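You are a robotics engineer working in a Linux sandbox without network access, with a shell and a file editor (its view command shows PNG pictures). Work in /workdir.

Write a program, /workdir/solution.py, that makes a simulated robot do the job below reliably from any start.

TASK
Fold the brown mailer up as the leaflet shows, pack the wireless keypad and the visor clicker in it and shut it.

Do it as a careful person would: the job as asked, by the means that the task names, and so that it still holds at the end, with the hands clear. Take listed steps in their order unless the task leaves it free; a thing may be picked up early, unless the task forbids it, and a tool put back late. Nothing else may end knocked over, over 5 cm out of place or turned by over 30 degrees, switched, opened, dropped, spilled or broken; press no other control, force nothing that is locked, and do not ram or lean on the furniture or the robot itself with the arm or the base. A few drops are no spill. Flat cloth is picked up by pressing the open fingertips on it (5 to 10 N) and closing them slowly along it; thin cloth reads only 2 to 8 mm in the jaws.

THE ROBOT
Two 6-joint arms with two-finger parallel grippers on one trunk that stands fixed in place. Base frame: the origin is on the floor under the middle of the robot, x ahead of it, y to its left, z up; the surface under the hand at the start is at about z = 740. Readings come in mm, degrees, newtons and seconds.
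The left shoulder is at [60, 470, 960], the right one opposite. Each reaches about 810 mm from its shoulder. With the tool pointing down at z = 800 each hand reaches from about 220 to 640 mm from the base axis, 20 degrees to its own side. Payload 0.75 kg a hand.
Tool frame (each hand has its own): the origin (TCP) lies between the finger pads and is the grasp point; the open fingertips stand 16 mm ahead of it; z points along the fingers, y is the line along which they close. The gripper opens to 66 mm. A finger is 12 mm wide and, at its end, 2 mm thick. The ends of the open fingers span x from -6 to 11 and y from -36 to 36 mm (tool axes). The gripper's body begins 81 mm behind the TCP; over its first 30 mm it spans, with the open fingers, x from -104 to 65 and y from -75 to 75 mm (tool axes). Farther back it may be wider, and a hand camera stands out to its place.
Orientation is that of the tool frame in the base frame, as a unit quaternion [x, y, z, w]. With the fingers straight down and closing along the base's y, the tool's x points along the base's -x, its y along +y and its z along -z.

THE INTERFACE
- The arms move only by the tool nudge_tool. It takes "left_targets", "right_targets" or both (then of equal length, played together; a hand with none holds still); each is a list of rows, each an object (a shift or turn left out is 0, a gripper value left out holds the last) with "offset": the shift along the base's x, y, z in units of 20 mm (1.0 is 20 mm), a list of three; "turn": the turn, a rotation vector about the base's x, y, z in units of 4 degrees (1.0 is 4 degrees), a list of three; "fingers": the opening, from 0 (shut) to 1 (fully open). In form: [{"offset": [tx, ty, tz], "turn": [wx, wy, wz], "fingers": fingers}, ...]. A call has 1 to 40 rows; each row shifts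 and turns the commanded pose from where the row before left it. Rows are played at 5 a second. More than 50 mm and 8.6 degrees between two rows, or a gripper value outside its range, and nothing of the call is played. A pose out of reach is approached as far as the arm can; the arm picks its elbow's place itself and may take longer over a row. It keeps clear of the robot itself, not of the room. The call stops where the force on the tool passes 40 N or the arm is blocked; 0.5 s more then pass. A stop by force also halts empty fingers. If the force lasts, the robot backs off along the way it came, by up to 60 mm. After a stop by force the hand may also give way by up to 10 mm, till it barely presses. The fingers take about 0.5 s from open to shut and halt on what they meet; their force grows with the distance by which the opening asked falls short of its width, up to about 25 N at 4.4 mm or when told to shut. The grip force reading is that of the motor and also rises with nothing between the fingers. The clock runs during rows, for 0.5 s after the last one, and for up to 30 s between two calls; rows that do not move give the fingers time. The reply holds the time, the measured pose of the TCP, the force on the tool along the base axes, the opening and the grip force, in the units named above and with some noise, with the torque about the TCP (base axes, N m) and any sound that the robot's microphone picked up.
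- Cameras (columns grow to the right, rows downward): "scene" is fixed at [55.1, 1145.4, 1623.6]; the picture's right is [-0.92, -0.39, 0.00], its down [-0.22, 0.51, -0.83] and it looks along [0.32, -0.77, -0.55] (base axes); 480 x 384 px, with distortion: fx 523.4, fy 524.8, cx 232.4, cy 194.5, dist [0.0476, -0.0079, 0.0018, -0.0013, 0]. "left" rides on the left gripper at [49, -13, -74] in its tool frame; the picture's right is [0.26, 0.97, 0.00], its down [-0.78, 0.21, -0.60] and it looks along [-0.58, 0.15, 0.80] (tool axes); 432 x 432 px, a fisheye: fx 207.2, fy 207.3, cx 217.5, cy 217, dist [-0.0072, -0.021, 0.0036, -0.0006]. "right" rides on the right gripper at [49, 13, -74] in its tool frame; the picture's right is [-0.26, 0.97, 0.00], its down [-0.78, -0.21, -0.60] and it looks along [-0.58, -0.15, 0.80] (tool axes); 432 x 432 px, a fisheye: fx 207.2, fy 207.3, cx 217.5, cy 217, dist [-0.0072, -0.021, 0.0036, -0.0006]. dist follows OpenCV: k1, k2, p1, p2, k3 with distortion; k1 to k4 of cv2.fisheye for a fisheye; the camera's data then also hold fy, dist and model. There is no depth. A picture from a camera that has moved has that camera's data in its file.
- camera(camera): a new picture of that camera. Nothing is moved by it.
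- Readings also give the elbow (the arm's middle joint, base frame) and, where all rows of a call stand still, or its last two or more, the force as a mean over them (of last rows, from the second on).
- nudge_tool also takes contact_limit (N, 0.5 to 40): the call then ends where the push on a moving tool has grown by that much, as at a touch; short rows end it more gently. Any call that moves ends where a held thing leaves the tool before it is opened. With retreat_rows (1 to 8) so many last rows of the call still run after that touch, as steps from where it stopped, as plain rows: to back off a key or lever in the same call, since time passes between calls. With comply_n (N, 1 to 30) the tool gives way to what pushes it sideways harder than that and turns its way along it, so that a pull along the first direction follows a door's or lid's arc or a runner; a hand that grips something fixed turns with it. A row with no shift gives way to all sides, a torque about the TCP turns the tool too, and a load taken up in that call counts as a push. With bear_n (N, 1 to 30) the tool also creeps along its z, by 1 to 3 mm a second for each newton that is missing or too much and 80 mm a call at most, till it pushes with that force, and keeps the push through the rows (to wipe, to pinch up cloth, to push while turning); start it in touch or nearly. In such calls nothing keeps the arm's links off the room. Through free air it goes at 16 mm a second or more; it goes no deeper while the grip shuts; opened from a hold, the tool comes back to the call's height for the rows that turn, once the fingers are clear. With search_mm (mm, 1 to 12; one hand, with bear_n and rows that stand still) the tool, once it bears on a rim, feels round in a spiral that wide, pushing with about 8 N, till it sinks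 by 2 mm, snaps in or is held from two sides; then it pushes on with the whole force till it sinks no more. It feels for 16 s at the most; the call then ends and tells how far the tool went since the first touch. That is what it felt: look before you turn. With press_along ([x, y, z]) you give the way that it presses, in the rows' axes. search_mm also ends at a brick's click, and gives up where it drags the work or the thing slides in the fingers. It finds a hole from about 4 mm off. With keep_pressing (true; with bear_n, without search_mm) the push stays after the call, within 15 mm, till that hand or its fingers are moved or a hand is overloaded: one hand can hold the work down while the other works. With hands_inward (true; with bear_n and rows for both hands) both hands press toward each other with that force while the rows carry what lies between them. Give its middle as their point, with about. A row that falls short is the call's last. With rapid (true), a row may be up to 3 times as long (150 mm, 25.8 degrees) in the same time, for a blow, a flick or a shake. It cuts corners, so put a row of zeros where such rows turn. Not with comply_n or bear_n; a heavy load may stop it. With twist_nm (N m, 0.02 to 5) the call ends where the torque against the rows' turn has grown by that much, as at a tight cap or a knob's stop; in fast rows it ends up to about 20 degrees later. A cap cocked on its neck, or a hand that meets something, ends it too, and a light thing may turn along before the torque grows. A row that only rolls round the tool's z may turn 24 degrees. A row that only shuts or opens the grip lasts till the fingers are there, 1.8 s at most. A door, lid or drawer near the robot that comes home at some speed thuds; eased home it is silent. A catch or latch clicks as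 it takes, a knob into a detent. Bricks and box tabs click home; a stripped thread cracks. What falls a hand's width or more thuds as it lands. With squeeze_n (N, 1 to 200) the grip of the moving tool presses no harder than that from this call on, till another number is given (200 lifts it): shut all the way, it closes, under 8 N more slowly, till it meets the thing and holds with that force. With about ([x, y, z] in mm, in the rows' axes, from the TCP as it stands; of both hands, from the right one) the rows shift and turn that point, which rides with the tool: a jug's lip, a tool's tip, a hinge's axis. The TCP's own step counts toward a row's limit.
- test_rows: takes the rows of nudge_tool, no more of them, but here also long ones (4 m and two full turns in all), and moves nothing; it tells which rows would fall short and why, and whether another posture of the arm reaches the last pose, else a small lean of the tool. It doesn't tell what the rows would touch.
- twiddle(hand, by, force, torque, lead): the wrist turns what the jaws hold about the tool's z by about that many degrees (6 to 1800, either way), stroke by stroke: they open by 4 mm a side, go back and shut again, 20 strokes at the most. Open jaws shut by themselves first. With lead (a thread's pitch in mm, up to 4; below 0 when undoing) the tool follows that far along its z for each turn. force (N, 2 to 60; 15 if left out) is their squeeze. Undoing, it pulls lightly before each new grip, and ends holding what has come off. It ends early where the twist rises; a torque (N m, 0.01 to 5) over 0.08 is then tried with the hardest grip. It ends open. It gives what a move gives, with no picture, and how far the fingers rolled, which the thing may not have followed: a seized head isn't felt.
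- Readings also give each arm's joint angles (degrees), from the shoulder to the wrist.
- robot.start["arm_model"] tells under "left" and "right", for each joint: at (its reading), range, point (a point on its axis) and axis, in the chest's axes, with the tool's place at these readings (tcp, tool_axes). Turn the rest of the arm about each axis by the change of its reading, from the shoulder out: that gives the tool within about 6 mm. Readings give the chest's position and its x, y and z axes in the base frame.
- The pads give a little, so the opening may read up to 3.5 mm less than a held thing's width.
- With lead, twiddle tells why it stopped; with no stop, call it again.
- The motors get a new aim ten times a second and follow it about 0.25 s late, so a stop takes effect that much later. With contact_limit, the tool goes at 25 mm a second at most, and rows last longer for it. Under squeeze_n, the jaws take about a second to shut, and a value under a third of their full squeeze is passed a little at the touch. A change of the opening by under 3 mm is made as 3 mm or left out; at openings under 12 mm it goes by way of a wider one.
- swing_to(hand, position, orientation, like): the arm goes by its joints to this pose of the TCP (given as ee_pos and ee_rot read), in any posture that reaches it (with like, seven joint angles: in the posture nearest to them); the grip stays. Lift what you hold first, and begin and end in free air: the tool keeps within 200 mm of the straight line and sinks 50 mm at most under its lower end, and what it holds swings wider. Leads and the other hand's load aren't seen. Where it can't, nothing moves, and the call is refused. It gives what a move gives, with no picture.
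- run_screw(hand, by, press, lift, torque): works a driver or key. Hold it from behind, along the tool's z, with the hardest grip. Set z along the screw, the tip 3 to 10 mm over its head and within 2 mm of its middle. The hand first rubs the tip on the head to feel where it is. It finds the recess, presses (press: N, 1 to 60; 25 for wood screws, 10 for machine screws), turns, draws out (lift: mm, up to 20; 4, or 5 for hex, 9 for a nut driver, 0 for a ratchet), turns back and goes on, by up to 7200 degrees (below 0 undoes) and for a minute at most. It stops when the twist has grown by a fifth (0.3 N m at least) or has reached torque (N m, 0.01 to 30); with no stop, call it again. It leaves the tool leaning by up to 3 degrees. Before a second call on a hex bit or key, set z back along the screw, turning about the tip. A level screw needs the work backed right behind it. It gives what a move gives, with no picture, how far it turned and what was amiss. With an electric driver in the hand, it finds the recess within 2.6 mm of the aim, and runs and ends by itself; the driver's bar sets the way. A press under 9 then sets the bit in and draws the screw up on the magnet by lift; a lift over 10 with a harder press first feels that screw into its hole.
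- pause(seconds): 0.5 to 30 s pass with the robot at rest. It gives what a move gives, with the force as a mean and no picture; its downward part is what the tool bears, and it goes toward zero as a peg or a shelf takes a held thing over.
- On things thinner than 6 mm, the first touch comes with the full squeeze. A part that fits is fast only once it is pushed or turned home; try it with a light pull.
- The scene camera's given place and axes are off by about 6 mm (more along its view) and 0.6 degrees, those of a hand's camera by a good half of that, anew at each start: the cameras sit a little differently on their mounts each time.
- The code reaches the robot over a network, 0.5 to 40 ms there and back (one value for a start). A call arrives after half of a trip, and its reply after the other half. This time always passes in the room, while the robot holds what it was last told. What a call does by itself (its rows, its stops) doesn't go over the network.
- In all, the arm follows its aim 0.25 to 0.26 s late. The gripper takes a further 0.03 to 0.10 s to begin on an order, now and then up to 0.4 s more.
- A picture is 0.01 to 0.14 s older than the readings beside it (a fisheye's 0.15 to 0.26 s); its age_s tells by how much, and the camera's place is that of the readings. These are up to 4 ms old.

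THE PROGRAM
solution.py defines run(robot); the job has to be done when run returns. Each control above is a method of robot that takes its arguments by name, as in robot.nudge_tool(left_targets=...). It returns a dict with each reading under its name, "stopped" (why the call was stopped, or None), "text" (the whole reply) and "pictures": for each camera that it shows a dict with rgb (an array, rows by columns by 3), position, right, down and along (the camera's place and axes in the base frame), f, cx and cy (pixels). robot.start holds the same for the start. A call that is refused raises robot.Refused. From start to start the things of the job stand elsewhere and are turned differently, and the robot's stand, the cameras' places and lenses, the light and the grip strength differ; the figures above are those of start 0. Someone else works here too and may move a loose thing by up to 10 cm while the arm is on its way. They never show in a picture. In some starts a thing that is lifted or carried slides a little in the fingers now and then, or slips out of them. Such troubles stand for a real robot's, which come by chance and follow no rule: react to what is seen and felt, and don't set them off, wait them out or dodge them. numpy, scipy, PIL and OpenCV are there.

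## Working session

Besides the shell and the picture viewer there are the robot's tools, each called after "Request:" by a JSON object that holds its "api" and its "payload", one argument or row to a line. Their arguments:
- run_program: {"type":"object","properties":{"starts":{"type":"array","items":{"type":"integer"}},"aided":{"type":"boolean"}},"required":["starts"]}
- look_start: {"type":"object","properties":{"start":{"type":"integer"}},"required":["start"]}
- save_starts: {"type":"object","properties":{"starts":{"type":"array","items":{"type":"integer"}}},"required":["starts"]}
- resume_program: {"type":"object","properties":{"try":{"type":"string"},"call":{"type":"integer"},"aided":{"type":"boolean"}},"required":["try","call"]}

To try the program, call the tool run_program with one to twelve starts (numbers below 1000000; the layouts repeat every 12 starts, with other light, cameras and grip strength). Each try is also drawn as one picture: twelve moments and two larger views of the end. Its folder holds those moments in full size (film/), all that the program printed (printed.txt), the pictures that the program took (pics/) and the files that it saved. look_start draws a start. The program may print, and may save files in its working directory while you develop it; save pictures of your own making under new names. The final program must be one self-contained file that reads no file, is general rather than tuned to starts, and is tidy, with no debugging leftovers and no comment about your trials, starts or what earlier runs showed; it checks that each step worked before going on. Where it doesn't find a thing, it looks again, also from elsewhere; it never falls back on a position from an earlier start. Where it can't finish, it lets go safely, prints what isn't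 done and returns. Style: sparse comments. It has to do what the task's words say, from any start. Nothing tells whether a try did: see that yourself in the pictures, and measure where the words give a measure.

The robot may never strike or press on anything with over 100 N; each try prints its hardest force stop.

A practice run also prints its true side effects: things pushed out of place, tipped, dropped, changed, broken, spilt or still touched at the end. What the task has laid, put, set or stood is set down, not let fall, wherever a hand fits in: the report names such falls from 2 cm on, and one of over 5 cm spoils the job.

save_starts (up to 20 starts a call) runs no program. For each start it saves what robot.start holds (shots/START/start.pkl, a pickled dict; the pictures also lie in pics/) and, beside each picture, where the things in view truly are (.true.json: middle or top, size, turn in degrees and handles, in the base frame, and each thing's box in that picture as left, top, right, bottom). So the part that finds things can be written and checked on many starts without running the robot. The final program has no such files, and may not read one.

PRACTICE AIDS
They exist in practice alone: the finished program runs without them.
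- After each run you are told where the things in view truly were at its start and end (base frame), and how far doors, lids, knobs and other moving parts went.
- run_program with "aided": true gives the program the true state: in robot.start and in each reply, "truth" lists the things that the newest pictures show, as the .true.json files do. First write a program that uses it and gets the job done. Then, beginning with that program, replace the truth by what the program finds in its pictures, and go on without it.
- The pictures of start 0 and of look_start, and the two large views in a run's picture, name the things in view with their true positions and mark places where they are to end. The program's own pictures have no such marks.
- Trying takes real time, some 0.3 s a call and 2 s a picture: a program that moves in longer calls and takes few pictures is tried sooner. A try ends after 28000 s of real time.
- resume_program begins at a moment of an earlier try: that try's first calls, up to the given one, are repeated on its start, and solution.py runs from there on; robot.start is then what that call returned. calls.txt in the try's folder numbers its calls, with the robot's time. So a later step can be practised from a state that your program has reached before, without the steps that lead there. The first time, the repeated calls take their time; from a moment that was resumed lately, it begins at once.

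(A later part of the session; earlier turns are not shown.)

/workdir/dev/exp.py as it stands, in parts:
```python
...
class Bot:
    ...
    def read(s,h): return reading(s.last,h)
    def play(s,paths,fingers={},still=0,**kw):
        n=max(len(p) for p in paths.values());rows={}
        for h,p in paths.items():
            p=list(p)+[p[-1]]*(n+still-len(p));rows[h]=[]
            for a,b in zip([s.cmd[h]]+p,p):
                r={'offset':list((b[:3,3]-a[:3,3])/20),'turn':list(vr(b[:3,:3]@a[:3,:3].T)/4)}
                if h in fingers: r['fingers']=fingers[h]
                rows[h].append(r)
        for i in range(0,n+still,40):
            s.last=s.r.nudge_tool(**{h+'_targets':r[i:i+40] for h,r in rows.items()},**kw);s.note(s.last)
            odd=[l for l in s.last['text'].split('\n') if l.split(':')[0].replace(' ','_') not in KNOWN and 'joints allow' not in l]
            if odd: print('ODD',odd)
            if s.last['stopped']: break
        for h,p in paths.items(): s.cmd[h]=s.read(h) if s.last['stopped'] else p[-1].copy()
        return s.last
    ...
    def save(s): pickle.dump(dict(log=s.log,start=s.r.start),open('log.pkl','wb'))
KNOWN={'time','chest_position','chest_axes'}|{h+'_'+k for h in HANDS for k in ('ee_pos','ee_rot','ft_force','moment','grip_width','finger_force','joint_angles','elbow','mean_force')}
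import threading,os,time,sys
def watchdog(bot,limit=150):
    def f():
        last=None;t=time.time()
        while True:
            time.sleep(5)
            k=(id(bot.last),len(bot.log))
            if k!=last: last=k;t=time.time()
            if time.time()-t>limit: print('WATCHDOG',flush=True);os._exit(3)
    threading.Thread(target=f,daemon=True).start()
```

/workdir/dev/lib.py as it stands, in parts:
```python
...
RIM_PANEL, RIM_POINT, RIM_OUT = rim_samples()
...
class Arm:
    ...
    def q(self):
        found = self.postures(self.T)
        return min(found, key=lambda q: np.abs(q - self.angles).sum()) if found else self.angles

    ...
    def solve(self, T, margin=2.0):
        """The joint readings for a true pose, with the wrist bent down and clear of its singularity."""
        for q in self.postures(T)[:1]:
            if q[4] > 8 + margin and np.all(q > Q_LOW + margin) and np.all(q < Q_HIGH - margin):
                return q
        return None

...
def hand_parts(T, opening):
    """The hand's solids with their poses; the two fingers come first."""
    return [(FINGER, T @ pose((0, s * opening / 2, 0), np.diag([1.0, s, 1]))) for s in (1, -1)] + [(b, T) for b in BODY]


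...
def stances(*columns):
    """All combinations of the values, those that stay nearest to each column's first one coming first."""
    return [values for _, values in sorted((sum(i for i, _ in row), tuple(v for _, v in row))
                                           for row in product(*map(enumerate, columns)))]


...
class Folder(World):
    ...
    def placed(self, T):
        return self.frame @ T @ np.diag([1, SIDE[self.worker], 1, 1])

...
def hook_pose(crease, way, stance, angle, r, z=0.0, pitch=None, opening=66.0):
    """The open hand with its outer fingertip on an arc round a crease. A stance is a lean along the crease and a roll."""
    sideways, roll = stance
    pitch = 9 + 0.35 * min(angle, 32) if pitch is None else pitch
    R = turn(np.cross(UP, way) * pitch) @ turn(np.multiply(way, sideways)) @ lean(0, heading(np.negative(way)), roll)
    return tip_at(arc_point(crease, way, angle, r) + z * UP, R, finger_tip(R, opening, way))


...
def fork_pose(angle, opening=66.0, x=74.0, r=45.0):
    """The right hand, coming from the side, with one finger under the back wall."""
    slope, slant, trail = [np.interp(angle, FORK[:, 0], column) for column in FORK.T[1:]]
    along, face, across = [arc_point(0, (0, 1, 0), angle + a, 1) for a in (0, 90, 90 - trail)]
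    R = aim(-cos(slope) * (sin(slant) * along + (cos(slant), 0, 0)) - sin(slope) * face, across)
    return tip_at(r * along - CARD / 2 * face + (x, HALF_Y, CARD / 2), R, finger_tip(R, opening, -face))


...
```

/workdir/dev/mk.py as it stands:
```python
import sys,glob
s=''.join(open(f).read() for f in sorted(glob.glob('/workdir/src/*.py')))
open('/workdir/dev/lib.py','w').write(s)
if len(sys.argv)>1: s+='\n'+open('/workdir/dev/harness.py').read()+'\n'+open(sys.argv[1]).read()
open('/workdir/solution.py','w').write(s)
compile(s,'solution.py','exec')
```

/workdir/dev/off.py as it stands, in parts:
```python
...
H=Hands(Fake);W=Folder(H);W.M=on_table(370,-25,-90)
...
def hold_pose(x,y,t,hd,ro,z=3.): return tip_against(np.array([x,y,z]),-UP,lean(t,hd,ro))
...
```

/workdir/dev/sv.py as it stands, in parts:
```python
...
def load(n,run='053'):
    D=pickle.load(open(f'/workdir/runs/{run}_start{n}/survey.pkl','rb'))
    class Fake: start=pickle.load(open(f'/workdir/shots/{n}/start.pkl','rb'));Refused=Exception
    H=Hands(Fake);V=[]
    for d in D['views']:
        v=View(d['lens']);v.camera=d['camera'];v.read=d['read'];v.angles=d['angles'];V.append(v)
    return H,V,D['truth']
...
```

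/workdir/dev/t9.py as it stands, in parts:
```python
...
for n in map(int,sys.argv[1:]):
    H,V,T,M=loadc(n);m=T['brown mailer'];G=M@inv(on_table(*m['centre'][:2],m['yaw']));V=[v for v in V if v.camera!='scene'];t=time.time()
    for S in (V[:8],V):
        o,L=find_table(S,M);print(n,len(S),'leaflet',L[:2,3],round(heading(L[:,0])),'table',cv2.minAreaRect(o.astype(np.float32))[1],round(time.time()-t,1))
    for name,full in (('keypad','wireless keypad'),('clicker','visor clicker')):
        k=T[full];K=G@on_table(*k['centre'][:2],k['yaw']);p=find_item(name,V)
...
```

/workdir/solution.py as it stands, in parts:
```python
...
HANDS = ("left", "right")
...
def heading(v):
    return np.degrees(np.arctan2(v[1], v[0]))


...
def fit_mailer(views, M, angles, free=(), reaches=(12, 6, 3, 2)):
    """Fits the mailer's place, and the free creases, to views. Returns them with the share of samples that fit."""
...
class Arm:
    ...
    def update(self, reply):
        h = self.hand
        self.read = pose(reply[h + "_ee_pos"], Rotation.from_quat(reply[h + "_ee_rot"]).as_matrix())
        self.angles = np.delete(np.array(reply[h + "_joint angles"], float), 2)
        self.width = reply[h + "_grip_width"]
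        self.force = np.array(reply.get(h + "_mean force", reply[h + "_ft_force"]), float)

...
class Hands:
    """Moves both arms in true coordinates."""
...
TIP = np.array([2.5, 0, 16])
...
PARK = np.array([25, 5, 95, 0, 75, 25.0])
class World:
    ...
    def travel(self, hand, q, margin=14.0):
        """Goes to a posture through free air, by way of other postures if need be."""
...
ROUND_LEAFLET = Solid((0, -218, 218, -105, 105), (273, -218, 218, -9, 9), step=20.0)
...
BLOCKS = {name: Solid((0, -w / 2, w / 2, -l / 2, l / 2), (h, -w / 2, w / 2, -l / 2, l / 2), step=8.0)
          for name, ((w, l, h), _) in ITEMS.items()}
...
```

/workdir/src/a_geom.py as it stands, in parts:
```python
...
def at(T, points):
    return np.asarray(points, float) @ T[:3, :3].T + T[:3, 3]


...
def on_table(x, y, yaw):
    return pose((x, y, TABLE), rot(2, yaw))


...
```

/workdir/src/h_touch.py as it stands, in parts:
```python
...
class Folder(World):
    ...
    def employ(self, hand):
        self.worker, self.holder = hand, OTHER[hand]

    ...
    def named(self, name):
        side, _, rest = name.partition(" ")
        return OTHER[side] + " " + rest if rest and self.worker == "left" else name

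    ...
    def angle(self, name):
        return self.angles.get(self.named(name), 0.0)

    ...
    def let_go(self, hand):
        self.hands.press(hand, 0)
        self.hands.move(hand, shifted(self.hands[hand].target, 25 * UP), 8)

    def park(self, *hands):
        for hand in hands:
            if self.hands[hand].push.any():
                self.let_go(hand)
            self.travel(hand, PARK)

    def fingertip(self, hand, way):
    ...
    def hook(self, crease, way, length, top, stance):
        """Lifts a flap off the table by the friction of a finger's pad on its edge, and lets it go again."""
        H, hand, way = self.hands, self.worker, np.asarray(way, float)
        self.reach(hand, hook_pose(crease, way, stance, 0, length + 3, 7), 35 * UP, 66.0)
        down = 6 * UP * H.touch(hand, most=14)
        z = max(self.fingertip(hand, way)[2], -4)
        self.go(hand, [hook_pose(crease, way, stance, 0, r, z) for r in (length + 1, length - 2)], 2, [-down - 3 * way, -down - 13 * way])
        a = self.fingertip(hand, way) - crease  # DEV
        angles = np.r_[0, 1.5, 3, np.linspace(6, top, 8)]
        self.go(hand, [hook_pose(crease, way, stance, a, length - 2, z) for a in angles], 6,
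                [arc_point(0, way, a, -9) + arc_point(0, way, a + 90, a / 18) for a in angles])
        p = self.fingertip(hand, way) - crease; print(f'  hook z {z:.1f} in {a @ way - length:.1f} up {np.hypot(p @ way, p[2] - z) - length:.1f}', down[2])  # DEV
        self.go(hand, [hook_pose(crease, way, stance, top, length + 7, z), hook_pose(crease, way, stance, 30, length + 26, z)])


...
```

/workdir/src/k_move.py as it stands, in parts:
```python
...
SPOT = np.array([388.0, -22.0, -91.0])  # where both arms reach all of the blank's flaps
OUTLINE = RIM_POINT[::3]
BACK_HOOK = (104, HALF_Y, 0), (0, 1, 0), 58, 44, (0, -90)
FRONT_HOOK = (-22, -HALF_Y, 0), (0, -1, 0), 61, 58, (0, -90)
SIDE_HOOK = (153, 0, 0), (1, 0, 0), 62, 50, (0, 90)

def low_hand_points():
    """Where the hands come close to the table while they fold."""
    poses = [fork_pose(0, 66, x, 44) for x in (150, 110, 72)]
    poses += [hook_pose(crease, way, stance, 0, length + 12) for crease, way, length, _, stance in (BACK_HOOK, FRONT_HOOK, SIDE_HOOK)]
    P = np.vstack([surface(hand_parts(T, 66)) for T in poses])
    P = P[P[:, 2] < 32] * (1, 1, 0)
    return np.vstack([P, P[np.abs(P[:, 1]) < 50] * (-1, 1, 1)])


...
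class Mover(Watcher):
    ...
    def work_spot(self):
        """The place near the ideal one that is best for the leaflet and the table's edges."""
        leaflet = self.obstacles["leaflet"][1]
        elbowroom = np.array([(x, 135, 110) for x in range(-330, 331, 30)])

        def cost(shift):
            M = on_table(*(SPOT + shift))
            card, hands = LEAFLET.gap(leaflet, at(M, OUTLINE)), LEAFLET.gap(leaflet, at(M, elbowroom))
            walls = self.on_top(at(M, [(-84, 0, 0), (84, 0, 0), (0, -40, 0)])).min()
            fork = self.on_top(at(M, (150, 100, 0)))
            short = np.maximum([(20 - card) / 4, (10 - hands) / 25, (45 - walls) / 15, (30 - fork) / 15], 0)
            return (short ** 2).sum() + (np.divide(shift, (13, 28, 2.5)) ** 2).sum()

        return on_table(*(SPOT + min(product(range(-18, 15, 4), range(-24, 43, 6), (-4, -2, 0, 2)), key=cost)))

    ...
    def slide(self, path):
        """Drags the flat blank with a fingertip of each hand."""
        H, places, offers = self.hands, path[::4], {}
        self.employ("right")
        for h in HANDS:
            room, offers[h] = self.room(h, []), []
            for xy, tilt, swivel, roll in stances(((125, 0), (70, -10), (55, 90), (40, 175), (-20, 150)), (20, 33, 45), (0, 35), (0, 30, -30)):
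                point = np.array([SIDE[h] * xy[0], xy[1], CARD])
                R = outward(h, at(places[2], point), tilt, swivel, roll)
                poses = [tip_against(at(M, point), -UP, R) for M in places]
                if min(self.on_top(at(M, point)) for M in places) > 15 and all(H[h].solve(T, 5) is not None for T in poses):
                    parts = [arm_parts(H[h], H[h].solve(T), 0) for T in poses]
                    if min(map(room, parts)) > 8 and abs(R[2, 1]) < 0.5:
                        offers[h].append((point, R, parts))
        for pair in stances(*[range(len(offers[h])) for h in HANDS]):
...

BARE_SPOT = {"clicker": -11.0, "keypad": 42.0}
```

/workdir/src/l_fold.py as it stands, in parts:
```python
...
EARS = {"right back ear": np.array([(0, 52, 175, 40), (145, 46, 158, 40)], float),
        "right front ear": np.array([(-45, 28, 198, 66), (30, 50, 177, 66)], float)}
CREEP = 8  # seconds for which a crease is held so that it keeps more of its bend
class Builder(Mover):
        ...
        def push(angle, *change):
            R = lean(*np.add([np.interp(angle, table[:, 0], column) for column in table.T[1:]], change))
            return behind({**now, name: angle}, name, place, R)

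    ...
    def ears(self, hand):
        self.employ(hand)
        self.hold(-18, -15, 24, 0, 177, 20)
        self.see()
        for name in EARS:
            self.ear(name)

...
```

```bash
        self.reach(hand, shifted(push(first, *change), -7 * face(first)), np.array([18, 0, 28]) - 3 * face(first))
        angles = np.linspace(first, 142, 18)
        self.go(hand, [push(a, *change) for a in angles], 8, [face(a) * max(a, 0) / 45 for a in angles])
        self.wait(CREEP)
        self.go(hand, [push(a, *change) for a in np.linspace(142, 65, 8)] + [shifted(push(65, *change), (25, 0, 25))])
        self.angles[self.named(name)] = 84.0
        self.see(name, name.split()[1])

    def ears(self, hand):
        self.employ(hand)
        self.hold(-18, -15, 24, 0, 177, 20)
        self.see()
        for name in EARS:
            self.ear(name)

    @property
    def side(self):
        return [self.angle(name) for name in SIDE_CREASES]

    def curl_side(self):
        """Raises the side's outer wall and gives its top a bend."""
        H, hand = self.hands, self.worker
        self.lift(SIDE_HOOK, SIDE_CREASES, 12)
        rows = [row_at(RAISE, u) for u in np.linspace(0.3 + np.clip((sum(self.side) - 12) / 34, 0, 1), 4, 16)]
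        stance = self.choose(hand, stances((0, 10, -10), (90, -90)), lambda *s: [(curl_pose(*row, None, *s), side_angles(row)) for row in rows[::5]]
                             + [(curl_pose(*row, 15, *s), side_angles(row)) for row in CURL], 0.0, SIDE_CREASES, 1.0)
        T = curl_pose(*self.side, 30, None, *stance)
        self.reach(hand, shifted(T, (8, 0, 0)), (10, 0, 30))
        self.go(hand, [T] + [curl_pose(*row, None, *stance) for row in rows], 6)
        self.wait(4)
        poses = [curl_pose(*row_at(RAISE, u), None, *stance) for u in np.linspace(4, 1.7, 8)]
        self.go(hand, poses + [shifted(poses[-1], (25, 0, 0))])
        self.angles.update(self.mirrored(side_angles((48, 2, 15))))
        self.see(*SIDE_CREASES)
        self.reach(hand, shifted(curl_pose(*self.side, 48, 15, *stance), -6 * inner_face(self.side)), (45, 0, 10))
        rows = [row_at(CURL, u) for u in np.linspace(max(0.1, (self.side[0] - 50) / 40), 4, 17)]
        self.go(hand, [curl_pose(*row, 15, *stance) for row in rows], 4, [inner_face(row) * (4 if i < 4 else 9) for i, row in enumerate(rows)])
        self.wait(CREEP)
        T = self.planned(H[hand].target)
        self.go(hand, [shifted(T, (12, 0, 12)), shifted(T, (60, 0, 25))], 5)
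        self.angles.update(self.mirrored(side_angles((50, 40, 15))))

    def hold_upright(self):
        """Holds the mailer by its far back ear, which also pulls the back wall upright."""
        H, hand, R, first = self.hands, self.holder, lean(58, 15, 0), self.angle("back")
        T = ear_press_pose(first, R)
        self.reach(hand, shifted(T, 6 * UP), (-10, 0, 25))
        H.touch(hand)
        sunk = (at(self.planned(H[hand].T), TIP) - at(T, TIP))[2] * UP
        self.go(hand, [shifted(ear_press_pose(a, R), sunk) for a in np.linspace(first, 88, 8)], 4, [-f * UP for f in np.linspace(6, 9, 8)])
        self.angles["back"] = 90.0

    def roll_side(self):
        """Rolls the inner wall over the ears and pinches it to the outer one."""
        H, hand = self.hands, self.worker
        T, opening = roll_pose(*self.side, 14, 40)
        self.reach(hand, shifted(T, -8 * inner_face(self.side)), 15 * UP - 20 * inner_face(self.side), opening)
        self.go(hand, [T])
        marks = [min(np.interp(sum(self.side) + 15, ROLL[:, :3].sum(1), np.arange(len(ROLL))), 1.9), 2, 3, 5]
        for low, high in zip(marks, marks[1:]):
            poses, openings = zip(*[roll_pose(*row_at(ROLL, u)) for u in np.linspace(low, high, int((high - low) * 4) + 2)[1:]])
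            if not self.go(hand, poses, 6, None, openings):
                self.go(hand, poses[-1:], 6, None, openings[-1:])
        self.wait(CREEP)
        T, wide = poses[-1], openings[-1]
        out = T[:3, 1] * np.sign(T[0, 1])
        T = shifted(T, UP * np.clip((at(H[hand].T, TIP) - at(H[hand].target, TIP))[2], -3, 8))
        for openings in (np.linspace(wide, 22, 4)[1:], (18, 14, 11)):
            self.go(hand, [shifted(T, out * (wide - o) / 2) for o in openings], 3, None, openings)
        H.grip(hand, 0.0)

    def seat_side(self, clicks):
        """Pushes the pinched wall down till its tabs click into their slots."""
        H, hand = self.hands, self.worker
        T = self.planned(H[hand].T)
        for squeeze, newtons in ((10, 20), (200, 28), (7, 16), (14, 28)):
            print('  seat', H[hand].width, H.clicks - clicks)  # DEV
            if H.clicks > clicks:
                break
            H.grip(hand, 0.0, squeeze_n=squeeze)
            self.wait(1)
            H.press(hand, newtons)
            self.wait(2)
            H.press(hand, 0)
        H.grip(hand, 40.0, squeeze_n=200)
        self.go(hand, [shifted(T, 65 * UP)])

    def side_wall(self, hand, first):
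        H = self.hands
        self.employ(hand)
        if not first:
            self.hold(-23, -9, 11, 53, 143, 20)
            self.see()
        self.curl_side()
        self.park(hand, self.holder)
        self.see(*SIDE_CREASES, "back", "front")
        if first:
            self.hold_upright()
        else:
            self.bear(self.holder, tip_at(np.array([-76.0, 0, 66]), lean(45, 0, -90)), 12, (-10, 0, 15))
        clicks = H.clicks
        self.roll_side()
        self.seat_side(clicks)
        self.angles.update(self.mirrored(side_angles((90, 80, 100))))
        self.see(*SIDE_CREASES)
        if sum(self.side) < 260:
            raise Trouble(f"the {hand} side wall does not lock")
        self.bear(hand, tip_at(np.array([76.0, 0, 67]), lean(45, 180, 90)), 15, (10, 0, 15))
        H.press(hand, 28)
        self.wait(1)
        self.angles.update(self.mirrored(side_angles((90, 90, 90))))
        self.park(hand, self.holder)
        self.see("back", "front")
EOF
python3 dev/mk.py && cat > dev/t8.py <<'EOF'
exec(open('/workdir/dev/off.py').read())
class Quiet(Exception): pass
for n in map(int,sys.argv[1:]):
    D=pickle.load(open(f'/workdir/runs/053_start{n}/room.pkl','rb'));W=Builder(H);W.M=D['M'];W.table=D['outline'];t=time.time()
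    W.obstacles={'leaflet':(ROUND_LEAFLET,D['leaflet']),**{k:(BLOCKS[k],T) for k,T in D['items'].items()}}
    S=W.work_spot();path=W.slide_path(S);print(n,'spot',S[:2,3],round(heading(S[:,0])),'gap %.0f'%LEAFLET.gap(D['leaflet'],at(S,OUTLINE)),'path gap %.0f'%min(LEAFLET.gap(D['leaflet'],at(M,OUTLINE)) for M in path[1:]),'bulge',(path[8]-between(W.M,S,.5))[:2,3],round(time.time()-t,1))
    busy = np.vstack([card_points(unfold(M, {}))[::2] for M in path] + [at(path[-1], low_hand_points())]);busy[:,2]=TABLE+5
    for name in ITEMS:
        place=W.obstacles.pop(name)[1];g=BLOCKS[name].gap(place,busy)
        print('   ',name,'gap %.0f'%g,{h:list(W.grips(name,place,h,stances((0,180),(0,12,-12,24,-24),(0,8,-8))))[:2] for h in HANDS})
        if g>=9: W.obstacles[name]=(BLOCKS[name],place)
    def stop(*a): raise Quiet
    W.bear=stop
    try: W.slide(path)
    except Quiet: pass
    except Trouble as e: print(e)
    print('    t',round(time.time()-t,1))
EOF
timeout 500 python3 dev/t8.py 0 1 2 3 4 5 6 7 8 9 10 11
```

```text
0 spot [386. -22.] -91 gap 30 path gap 30 bulge [0. 0.] 0.1
    clicker gap 30 {'left': [(0, 0, 0), (0, 0, 8)], 'right': []}
    keypad gap 5 {'left': [], 'right': [(0, 0, 0), (0, 0, 8)]}
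slide [-125.    0.    3.] [ 70. -10.   3.] (0, 0)
    t 0.6
1 spot [390. -40.] -91 gap 30 path gap 27 bulge [0. 0.] 0.1
    clicker gap 30 {'left': [], 'right': []}
    keypad gap 15 {'left': [], 'right': []}
slide [-70. -10.   3.] [125.   0.   3.] (0, 0)
    t 0.5
2 spot [390. -22.] -91 gap 30 path gap 22 bulge [0. 0.] 0.1
    clicker gap 30 {'left': [], 'right': []}
    keypad gap -5 {'left': [], 'right': [(0, 0, 0), (0, 0, 8)]}
slide [-70. -10.   3.] [125.   0.   3.] (0, 0)
    t 0.5
3 spot [382.  14.] -89 gap 17 path gap 11 bulge [-70.   0.] 0.1
    clicker gap 7 {'left': [], 'right': []}
    keypad gap 27 {'left': [], 'right': [(0, 0, 0), (0, 0, 8)]}
slide [-70. -10.   3.] [55. 90.  3.] (0, 2)
    t 0.4
4 spot [386. -22.] -91 gap 30 path gap 30 bulge [0. 0.] 0.1
    clicker gap 13 {'left': [(0, 0, 0), (0, 0, 8)], 'right': []}
    keypad gap -5 {'left': [], 'right': [(0, 0, 0), (0, 0, 8)]}
slide [-125.    0.    3.] [125.   0.   3.] (0, 0)
    t 0.5
5 spot [386. -22.] -91 gap 30 path gap 30 bulge [0. 0.] 0.1
    clicker gap 30 {'left': [(0, 0, 0), (0, 0, 8)], 'right': []}
    keypad gap -5 {'left': [], 'right': [(0, 0, 0), (0, 0, 8)]}
slide [-125.    0.    3.] [125.   0.   3.] (0, 0)
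    t 0.6
6 spot [386. -22.] -91 gap 30 path gap 30 bulge [0. 0.] 0.1
    clicker gap 30 {'left': [(0, 12, 0), (180, 0, 0)], 'right': []}
    keypad gap -5 {'left': [], 'right': [(0, 0, 0), (0, 0, 8)]}
slide [-125.    0.    3.] [ 70. -10.   3.] (0, 0)
    t 0.5
7 spot [386. -22.] -91 gap 30 path gap 19 bulge [0. 0.] 0.1
    clicker gap -1 {'left': [(0, 0, 0), (0, 0, 8)], 'right': []}
    keypad gap -5 {'left': [], 'right': [(0, 0, 0), (0, 0, 8)]}
slide [-70. -10.   3.] [125.   0.   3.] (0, 0)
    t 0.5
8 spot [386. -22.] -91 gap 30 path gap 30 bulge [0. 0.] 0.1
    clicker gap 30 {'left': [(0, 0, 0), (0, 0, 8)], 'right': []}
    keypad gap -5 {'left': [], 'right': [(0, 0, 0), (0, 0, 8)]}
slide [-125.    0.    3.] [125.   0.   3.] (0, 0)
    t 0.5
9 spot [386. -22.] -91 gap 30 path gap 21 bulge [0. 0.] 0.1
    clicker gap 30 {'left': [(0, 0, 0), (0, 0, 8)], 'right': []}
    keypad gap -5 {'left': [], 'right': [(0, 0, 0), (0, 0, 8)]}
slide [-70. -10.   3.] [125.   0.   3.] (0, 0)
    t 0.6
10 spot [390. -34.] -91 gap 30 path gap 19 bulge [0. 0.] 0.1
    clicker gap 30 {'left': [(0, -24, -8), (180, 24, -8)], 'right': []}
    keypad gap -5 {'left': [], 'right': [(0, 0, 0), (0, 0, 8)]}
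slide [-70. -10.   3.] [125.   0.   3.] (0, 0)
    t 0.4
11 spot [382. -22.] -89 gap 30 path gap 13 bulge [-49.5 -49.5] 0.1
    clicker gap 29 {'left': [(0, 0, 0), (0, 0, 8)], 'right': []}
    keypad gap -5 {'left': [], 'right': [(0, 0, 0), (0, 0, 8)]}
the hands cannot slide the mailer
    t 0.5
```

```bash
cd /workdir && cat > dev/t7.py <<'EOF'
exec(open('/workdir/dev/off.py').read())
for a,x in ((0,146),(0,72),(10,74),(20,74)):
  for s,T in hand_parts(fork_pose(a,66,x,44),66):
    P=at(T,s.points);P=P[P[:,2]<32]
    if len(P): print(a,x,P.min(0),P.max(0))
for p in ((388,-22,-91),(382,14,-89),(378,8,-91),(374,8,-89),(390,-40,-91),(378,-46,-91)):
    W.M=on_table(*p);print(p,[None if q is None else round(q[2]) for q in [H[h].solve(W.placed(T),0) for h,T in (('right',hook_pose((104,56.5,0),(0,1,0),(0,-90),0,61)),('right',hook_pose((104,56.5,0),(0,1,0),(0,-90),44,65)),('right',hook_pose((104,56.5,0),(0,1,0),(0,-90),30,84)),('left',hold_pose(55,-30,43,89,38)))]])
EOF
timeout 100 python3 dev/t7.py
```

```text
0 146 [146.   71.5  -1.7] [235.6 129.   30. ]
0 146 [229.9  78.    6.8] [268.8 117.   30.7]
0 72 [72.  71.5 -1.7] [161.6 129.   30. ]
0 72 [155.9  78.    6.8] [194.8 117.   30.7]
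10 74 [73.5 64.5  5.8] [165.1 122.2  31.3]
10 74 [162.5  66.3  13.2] [198.  108.   28.1]
20 74 [73.7 61.1 12.1] [164.5 120.4  31.7]
20 74 [164.4  66.7   9.8] [198.5 109.   31.6]
(388, -22, -91) [56, 43, 24, 53]
(382, 14, -89) [43, None, None, 67]
(378, 8, -91) [51, 35, None, 67]
(374, 8, -89) [49, 32, None, 65]
(390, -40, -91) [61, 48, 34, 42]
(378, -46, -91) [66, 56, 45, 40]
```

```bash
cd /workdir && python3 - <<'EOF'
s=open('src/h_touch.py').read()
s=s.replace("hook_pose(crease, way, stance, 30, length + 26, z)])","hook_pose(crease, way, stance, 30, length + 26, z, 10)])")
open('src/h_touch.py','w').write(s)
s=open('src/k_move.py').read()
s=s.replace("""        elbowroom = np.array([(x, 135, 110) for x in range(-330, 331, 30)])
""","""        elbowroom = np.array([(x, 135, 110) for x in range(-330, 331, 30)])
        crease, way, length, top, stance = BACK_HOOK
        farthest = hook_pose(crease, way, stance, top, length + 7)
""")
s=s.replace("""            short = np.maximum([(20 - card) / 4, (10 - hands) / 25, (45 - walls) / 15, (30 - fork) / 15], 0)
""","""            q = self.hands["right"].solve(M @ farthest)
            elbow = 0 if q is None else q[2]
            short = np.maximum([(20 - card) / 4, (10 - hands) / 18, (45 - walls) / 15, (30 - fork) / 15, (36 - elbow) / 5], 0)
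""")
s=s.replace("""stances(((125, 0), (70, -10), (55, 90), (40, 175), (-20, 150)), (20, 33, 45), (0, 35), (0, 30, -30)):""",
"""stances(SLIDE_POINTS, (20, 33, 45), (0, 35), (0, 30, -30)):""")
s=s.replace("OUTLINE = RIM_POINT[::3]\n","OUTLINE = RIM_POINT[::3]\nSLIDE_POINTS = (125, 0), (70, -10), (112, 85), (100, 178), (40, 175)\nBARE_SPOT = {\"clicker\": -11.0, \"keypad\": 42.0}  # where, along its top, an item has no keys\n")
s=s.replace('\n\nBARE_SPOT = {"clicker": -11.0, "keypad": 42.0}\n','')
s=s.replace("P = P[P[:, 2] < 32] * (1, 1, 0)","P = P[P[:, 2] < 27] * (1, 1, 0)")
open('src/k_move.py','w').write(s)
EOF
python3 dev/mk.py; timeout 500 python3 dev/t8.py 0 1 3 8 11; tail -5 src/k_move.py
```

```text
0 spot [386. -22.] -91 gap 30 path gap 30 bulge [0. 0.] 0.2
    clicker gap 30 {'left': [(0, 0, 0), (0, 0, 8)], 'right': []}
    keypad gap 5 {'left': [], 'right': [(0, 0, 0), (0, 0, 8)]}
slide [-125.    0.    3.] [ 70. -10.   3.] (0, 0)
    t 0.6
1 spot [390. -40.] -91 gap 30 path gap 27 bulge [0. 0.] 0.1
    clicker gap 30 {'left': [], 'right': []}
    keypad gap 15 {'left': [], 'right': []}
slide [-70. -10.   3.] [125.   0.   3.] (0, 0)
    t 0.5
3 spot [374.  14.] -91 gap 17 path gap 12 bulge [-70.   0.] 0.1
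    clicker gap 17 {'left': [], 'right': []}
    keypad gap 27 {'left': [], 'right': [(0, 0, 0), (0, 0, 8)]}
slide [-70. -10.   3.] [112.  85.   3.] (0, 0)
    t 0.4
8 spot [386. -22.] -91 gap 30 path gap 30 bulge [0. 0.] 0.1
    clicker gap 30 {'left': [(0, 0, 0), (0, 0, 8)], 'right': []}
    keypad gap -5 {'left': [], 'right': [(0, 0, 0), (0, 0, 8)]}
slide [-125.    0.    3.] [125.   0.   3.] (0, 0)
    t 0.5
11 spot [378. -22.] -89 gap 30 path gap 13 bulge [-49.5 -49.5] 0.1
    clicker gap 29 {'left': [(0, 0, 0), (0, 0, 8)], 'right': []}
    keypad gap -5 {'left': [], 'right': [(0, 0, 0), (0, 0, 8)]}
slide [-100.  178.    3.] [112.  85.   3.] (0, 0)
    t 0.5
        print('draw', name, step)  # DEV
        self.bear(hand, first[0], 5)
        H.move(hand, shifted(H[hand].target, step), 8)
        self.let_go(hand)
        self.obstacles[name] = block, shifted(place, step)
```

```bash
cd /workdir && df -h . | tail -1; du -sh runs; ls runs/053_start0 runs/053_start0/pics | head -50; head -12 runs/053_start0/calls.txt; cat runs/053_start0/pics/010_left.json 2>/dev/null | head -c 600
```

```text
/dev/vda        252G  3.3G   78G   4% /
1.8G	runs
runs/053_start0:
cal.pkl
calls.txt
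film
film.png
pics
printed.txt
room.pkl
solution.py
survey.pkl

runs/053_start0/pics:
000_left.json
000_left.png
000_right.json
000_right.png
000_scene.json
000_scene.png
004_left.json
004_left.png
005_right.json
005_right.png
008_left.json
008_left.png
009_right.json
009_right.png
011_left.json
011_left.png
012_right.json
012_right.png
014_left.json
014_left.png
015_right.json
015_right.png
016_scene.json
016_scene.png
021_left.json
021_left.png
025_left.json
025_left.png
029_left.json
029_left.png
033_left.json
033_left.png
037_left.json
037_left.png
041_left.json
041_left.png
044_left.json
044_left.png
1 1.0 s swing_to
2 2.0 s swing_to
3 4.0 s nudge_tool
4 4.0 s camera
5 4.0 s camera
6 6.2 s nudge_tool
7 6.2 s camera
8 6.3 s camera
9 8.0 s nudge_tool
10 8.0 s camera
11 8.1 s camera
12 10.4 s nudge_tool
```

```bash
cd /workdir && cp dev/harness.py dev/harness_old.py && cat > dev/harness.py <<'EOF'
# ---- dev harness
import os, pickle, threading, time, sys, builtins, traceback
np.set_printoptions(precision=1, suppress=True, linewidth=200)
ODDS = 30
LOG = None
def print(*a, loud=False, **k):
    if LOG is None or loud: builtins.print(*a, **k)
    if LOG is not None: builtins.print(*a, file=LOG, flush=True, **k)
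class Spy:
    """wraps the robot: watchdog, call count, truth, picture log"""
    def __init__(s, robot):
        s.r = robot; s.start = robot.start; s.Refused = robot.Refused; s.n = 0; s.truth = {}; s.t = time.time(); s.log = []; s.last = robot.start; s.odd = 0
        s.note(robot.start)
        def dog():
            while True:
                time.sleep(5)
                if time.time() - s.t > 400: builtins.print('WATCHDOG', flush=True); os._exit(3)
        threading.Thread(target=dog, daemon=True).start()
    def note(s, r):
        for t in r.get('truth', []) or []: s.truth[t['name'].replace('brown mailer ', '')] = dict(t, call=s.n)
    def __getattr__(s, name):
        def f(**kw):
            try: r = getattr(s.r, name)(**kw)
            except s.Refused as e: print(f'  [{s.n}] REFUSED', str(e)[:200]); raise
            s.n += 1; s.t = time.time(); s.note(r); assert s.n < 6000
            if name != 'camera' and name != 'test_rows':
                s.last = r
                odd = [l for l in r['text'].split('\n') if l.split(':')[0].replace(' ', '_') not in KNOWN and 'joints allow' not in l and 'stops so far' not in l]
                if odd: print(f'  [{s.n}] ODD', '; '.join(odd)[:170]); s.odd += bool(r['stopped']); assert s.odd < ODDS, 'too odd'
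            return r
        return f
    def M(s):
        m = s.truth['brown mailer']; return on_table(*m['centre'][:2], m['yaw'])
    def angles(s, since=-99):
        return {SHORT(k): t['now'] for k, t in s.truth.items() if 'now' in t and t['call'] > since}
    def brief(s):
        if 'brown mailer' not in s.truth: return ''
        m = s.truth['brown mailer']
        now = {'box': f"{m['centre'][0]:.0f},{m['centre'][1]:.0f},{m['yaw']:.0f}", **{ABBR(SHORT(k)): round(t['now']) for k, t in sorted(s.truth.items()) if 'now' in t}}
        old = s.__dict__.get('shown', {}); s.shown = now
        return (f"TILT {m['tilt']} " if m.get('tilt') else '') + ' '.join(f'{k}={v}' for k, v in now.items() if v != old.get(k, 0))
def SHORT(k): return k.replace(' wall top', ' top').replace(' wall', '').replace('lid wing', 'wing').replace(' flap', '')
def ABBR(k): return k.replace('left ', 'L').replace('right ', 'R').replace('front ear', 'fe').replace('back ear', 'be')
KNOWN = {'time', 'chest_position', 'chest_axes'} | {h + '_' + k for h in HANDS for k in ('ee_pos', 'ee_rot', 'ft_force', 'moment', 'grip_width', 'finger_force', 'joint_angles', 'elbow', 'mean_force')}
def state(W, h, tip=TIP):
    a = W.hands[h]; Mi = inv(W.frame)
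    return f"{h[0]} tip {at(Mi @ a.T, tip)} aim {at(Mi @ a.target, tip)} F {Mi[:3,:3] @ a.force} w {a.width}"
def caller(depth=2): return sys._getframe(depth).f_code.co_name
class Dev(Job):
    G = None; TRUE = True
    def keep(self, V, tag, **kw):
        R = self.hands.robot; aided = 'brown mailer' in R.truth
        if self.G is None and aided: self.G = self.M @ inv(R.M())
        rec = dict(tag=tag, n=R.n, views=[(v.camera, v.n, v.T) for v in V], M=self.M, angles=dict(self.angles), worker=self.worker, true=R.angles(R.n - len(V)), stale=R.angles(), trueM=self.G @ R.M() if aided else None,
                   arms={h: (self.hands[h].q, self.hands[h].width, self.hands[h].error) for h in HANDS}, items={k: R.truth[k] for k in ('wireless keypad', 'visor clicker') if k in R.truth}, G=self.G, **kw)
        with open('sees.pkl', 'ab') as f: pickle.dump(rec, f)
        return rec
    def views(self, *a):
        V = super().views(*a); self.seen = V
        for i, v in enumerate(V): v.n = self.hands.robot.n - len(V) + 1 + i
        return V
    def snap(self, tag):
        V = self.views(); self.keep(V, tag, free=()); print(f'[{self.hands.robot.n}] {tag}:', self.hands.robot.brief())
    def see(self, *free, **kw):
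        R = self.hands.robot
        if not self.TRUE:
            before = self.M, dict(self.angles); out = super().see(*free, **kw); now = self.M, self.angles
            self.M, self.angles = before; rec = self.keep(self.seen, caller(), free=[self.named(n) for n in free]); self.M, self.angles = now
            off = {ABBR(k): round(self.angles.get(k, 0) - a) for k, a in rec['true'].items() if abs(self.angles.get(k, 0) - a) > 7}
            D = np.eye(4) if rec['trueM'] is None else inv(rec['trueM']) @ self.M
            print(f'[{R.n}] {caller()}:', R.brief(), '| saw', ' '.join(f'{ABBR(self.named(n))}={self.angle(n):.0f}' for n in free), f'OFF {off}' if off else '', f'fit {D[:2,3]} {heading(D[:,0]):.1f}' if norm(D[:2,3]) > 3.5 or abs(heading(D[:,0])) > 1.5 else '')
            return out
        V = self.views(); rec = self.keep(V, caller(), free=[self.named(n) for n in free])
        self.angles.update(rec['true']); miss = [n for n in rec['free'] if n not in rec['true']]
        self.M, _, share = fit_mailer(V, self.M, self.angles); D = inv(rec['trueM']) @ self.M
        print(f'[{R.n}] {caller()}:', R.brief(), f'| unseen {miss}' if miss else '', f'| fit {D[:2,3]} {heading(D[:,0]):.1f} {share:.2f}' if norm(D[:2,3]) > 3.5 or abs(heading(D[:,0])) > 1.5 else '')
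        assert R.truth['brown mailer'].get('tilt', 0) < 25, 'box tipped'
        if norm(D[:2, 3]) > 9: print('  RESET M'); self.M = rec['trueM']
def mark(W, name):
    R = W.hands.robot; n = R.n + W.base
    d = {k: v for k, v in W.__dict__.items() if k not in ('hands', 'obstacles', 'seen', 'base')}
    pickle.dump(dict(arms={h: {k: v for k, v in W.hands[h].__dict__.items() if k != 'load'} for h in HANDS}, n=n, world=d, obstacles={k: v[1] for k, v in W.obstacles.items()}, truth=R.truth, clicks=W.hands.clicks), open(f'mark_{name}.pkl', 'wb'))
    print(f'MARK {name} call {n} t {R.last["time"]:.0f} cpu {time.process_time():.0f}')
def begin(robot, path=None, quiet=True, cls=None):
    global LOG
    if quiet: LOG = open('log.txt', 'w')
    R = Spy(robot); H = Hands(R); W = (cls or Dev)(H); W.base = 0
    if path:
        C = pickle.load(open(path, 'rb')); W.base = C['n']; W.__dict__.update(C['world']); H.clicks = C['clicks']
        for h in HANDS: H[h].__dict__.update(C['arms'][h])
        W.obstacles = {k: (BLOCKS.get(k, ROUND_LEAFLET), T) for k, T in C['obstacles'].items()}
        R.truth = {k: dict(t, call=-9) for k, t in C['truth'].items()}
    return R, H, W
def play(W, first=0, last=99):
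    R = W.hands.robot
    for k, (what, step, *args) in enumerate(W.steps()):
        if first <= k <= last:
            try: step(*args)
            except Exception as e:
                print(traceback.format_exc()[-900:]); print(f'FAILED step {k} {what} at call {R.n + W.base}: {e!r} in', [f.name for f in traceback.extract_tb(e.__traceback__)][1:], loud=True)
                try: W.snap('failed')
                except Exception: pass
                return False
            mark(W, str(k))
    print(f'done, t {R.last["time"]:.0f} cpu {time.process_time():.0f} stops {R.odd}', loud=True); return True
EOF
cat > src/z_run.py <<'EOF'


class Job(Builder):
    def steps(self):
        return [("find the things", self.survey),
                ("bring the mailer within reach", self.make_room),
                ("raise the back wall", self.back_wall),
                ("raise the front wall", self.front_wall),
                ("turn the left ears in", self.ears, "left"),
                ("turn the right ears in", self.ears, "right"),
                ("roll the right side wall in", self.side_wall, "right", True),
                ("roll the left side wall in", self.side_wall, "left", False)]
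EOF
python3 - <<'EOF'
s=open('/workdir/src/l_fold.py').read()
s=s.replace("""    def ears(self, hand):
        self.employ(hand)
""","""    def ears(self, hand):
        self.park(*HANDS)
        self.employ(hand)
""")
s=s.replace("""        self.park(hand, self.holder)
        self.see("front", "back", "left front ear", "right front ear")""","""        self.park(hand, self.holder)
        self.see("front", "back", "left front ear", "right front ear")""")
open('/workdir/src/l_fold.py','w').write(s)
s=open('/workdir/src/h_touch.py').read()
s=s.replace("""        for hand in hands:
            if self.hands[hand].push.any():
                self.let_go(hand)
            self.travel(hand, PARK)
""","""        for hand in sorted(hands, key=lambda h: self.hands[h].push.any()):
            if self.hands[hand].push.any():
                self.let_go(hand)
            if np.abs(self.hands[hand].goal - PARK).max() > 1:
                self.travel(hand, PARK)
""")
open('/workdir/src/h_touch.py','w').write(s)
EOF
cat > dev/x.py <<'EOF'
def run(robot):
    R,H,W=begin(robot);play(W)
EOF
cat > dev/lg.py <<'EOF'
import sys,glob,re
# usage: lg.py run [starts|all] [regex] : show logs
run=int(sys.argv[1]);st=sys.argv[2] if len(sys.argv)>2 else 'all';pat=sys.argv[3] if len(sys.argv)>3 else '.'
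for d in sorted(glob.glob(f'/workdir/runs/{run:03d}_start*'),key=lambda d:int(d.split('start')[1])%12):
    n=d.split('start')[1]
    if st!='all' and n not in st.split(','): continue
    try: L=[l.rstrip() for l in open(d+'/log.txt') if re.search(pat,l)]
    except FileNotFoundError: continue
    L=[re.sub(r'np\.\w+\(([^)]*)\)',r'\1',l) for l in L]
    print(f'== {n} (L{int(n)%12})',*( ['; '.join(l.strip() for l in L)] if pat!='.' else ['\n'+'\n'.join(L)]))
EOF
python3 dev/mk.py dev/x.py && python3 -c "
import ast,sys
import importlib.util
sp=importlib.util.spec_from_file_location('s','/workdir/solution.py');m=importlib.util.module_from_spec(sp);sp.loader.exec_module(m);print('ok')"; python3 -m pyflakes solution.py 2>/dev/null | head
```

```text
ok
```

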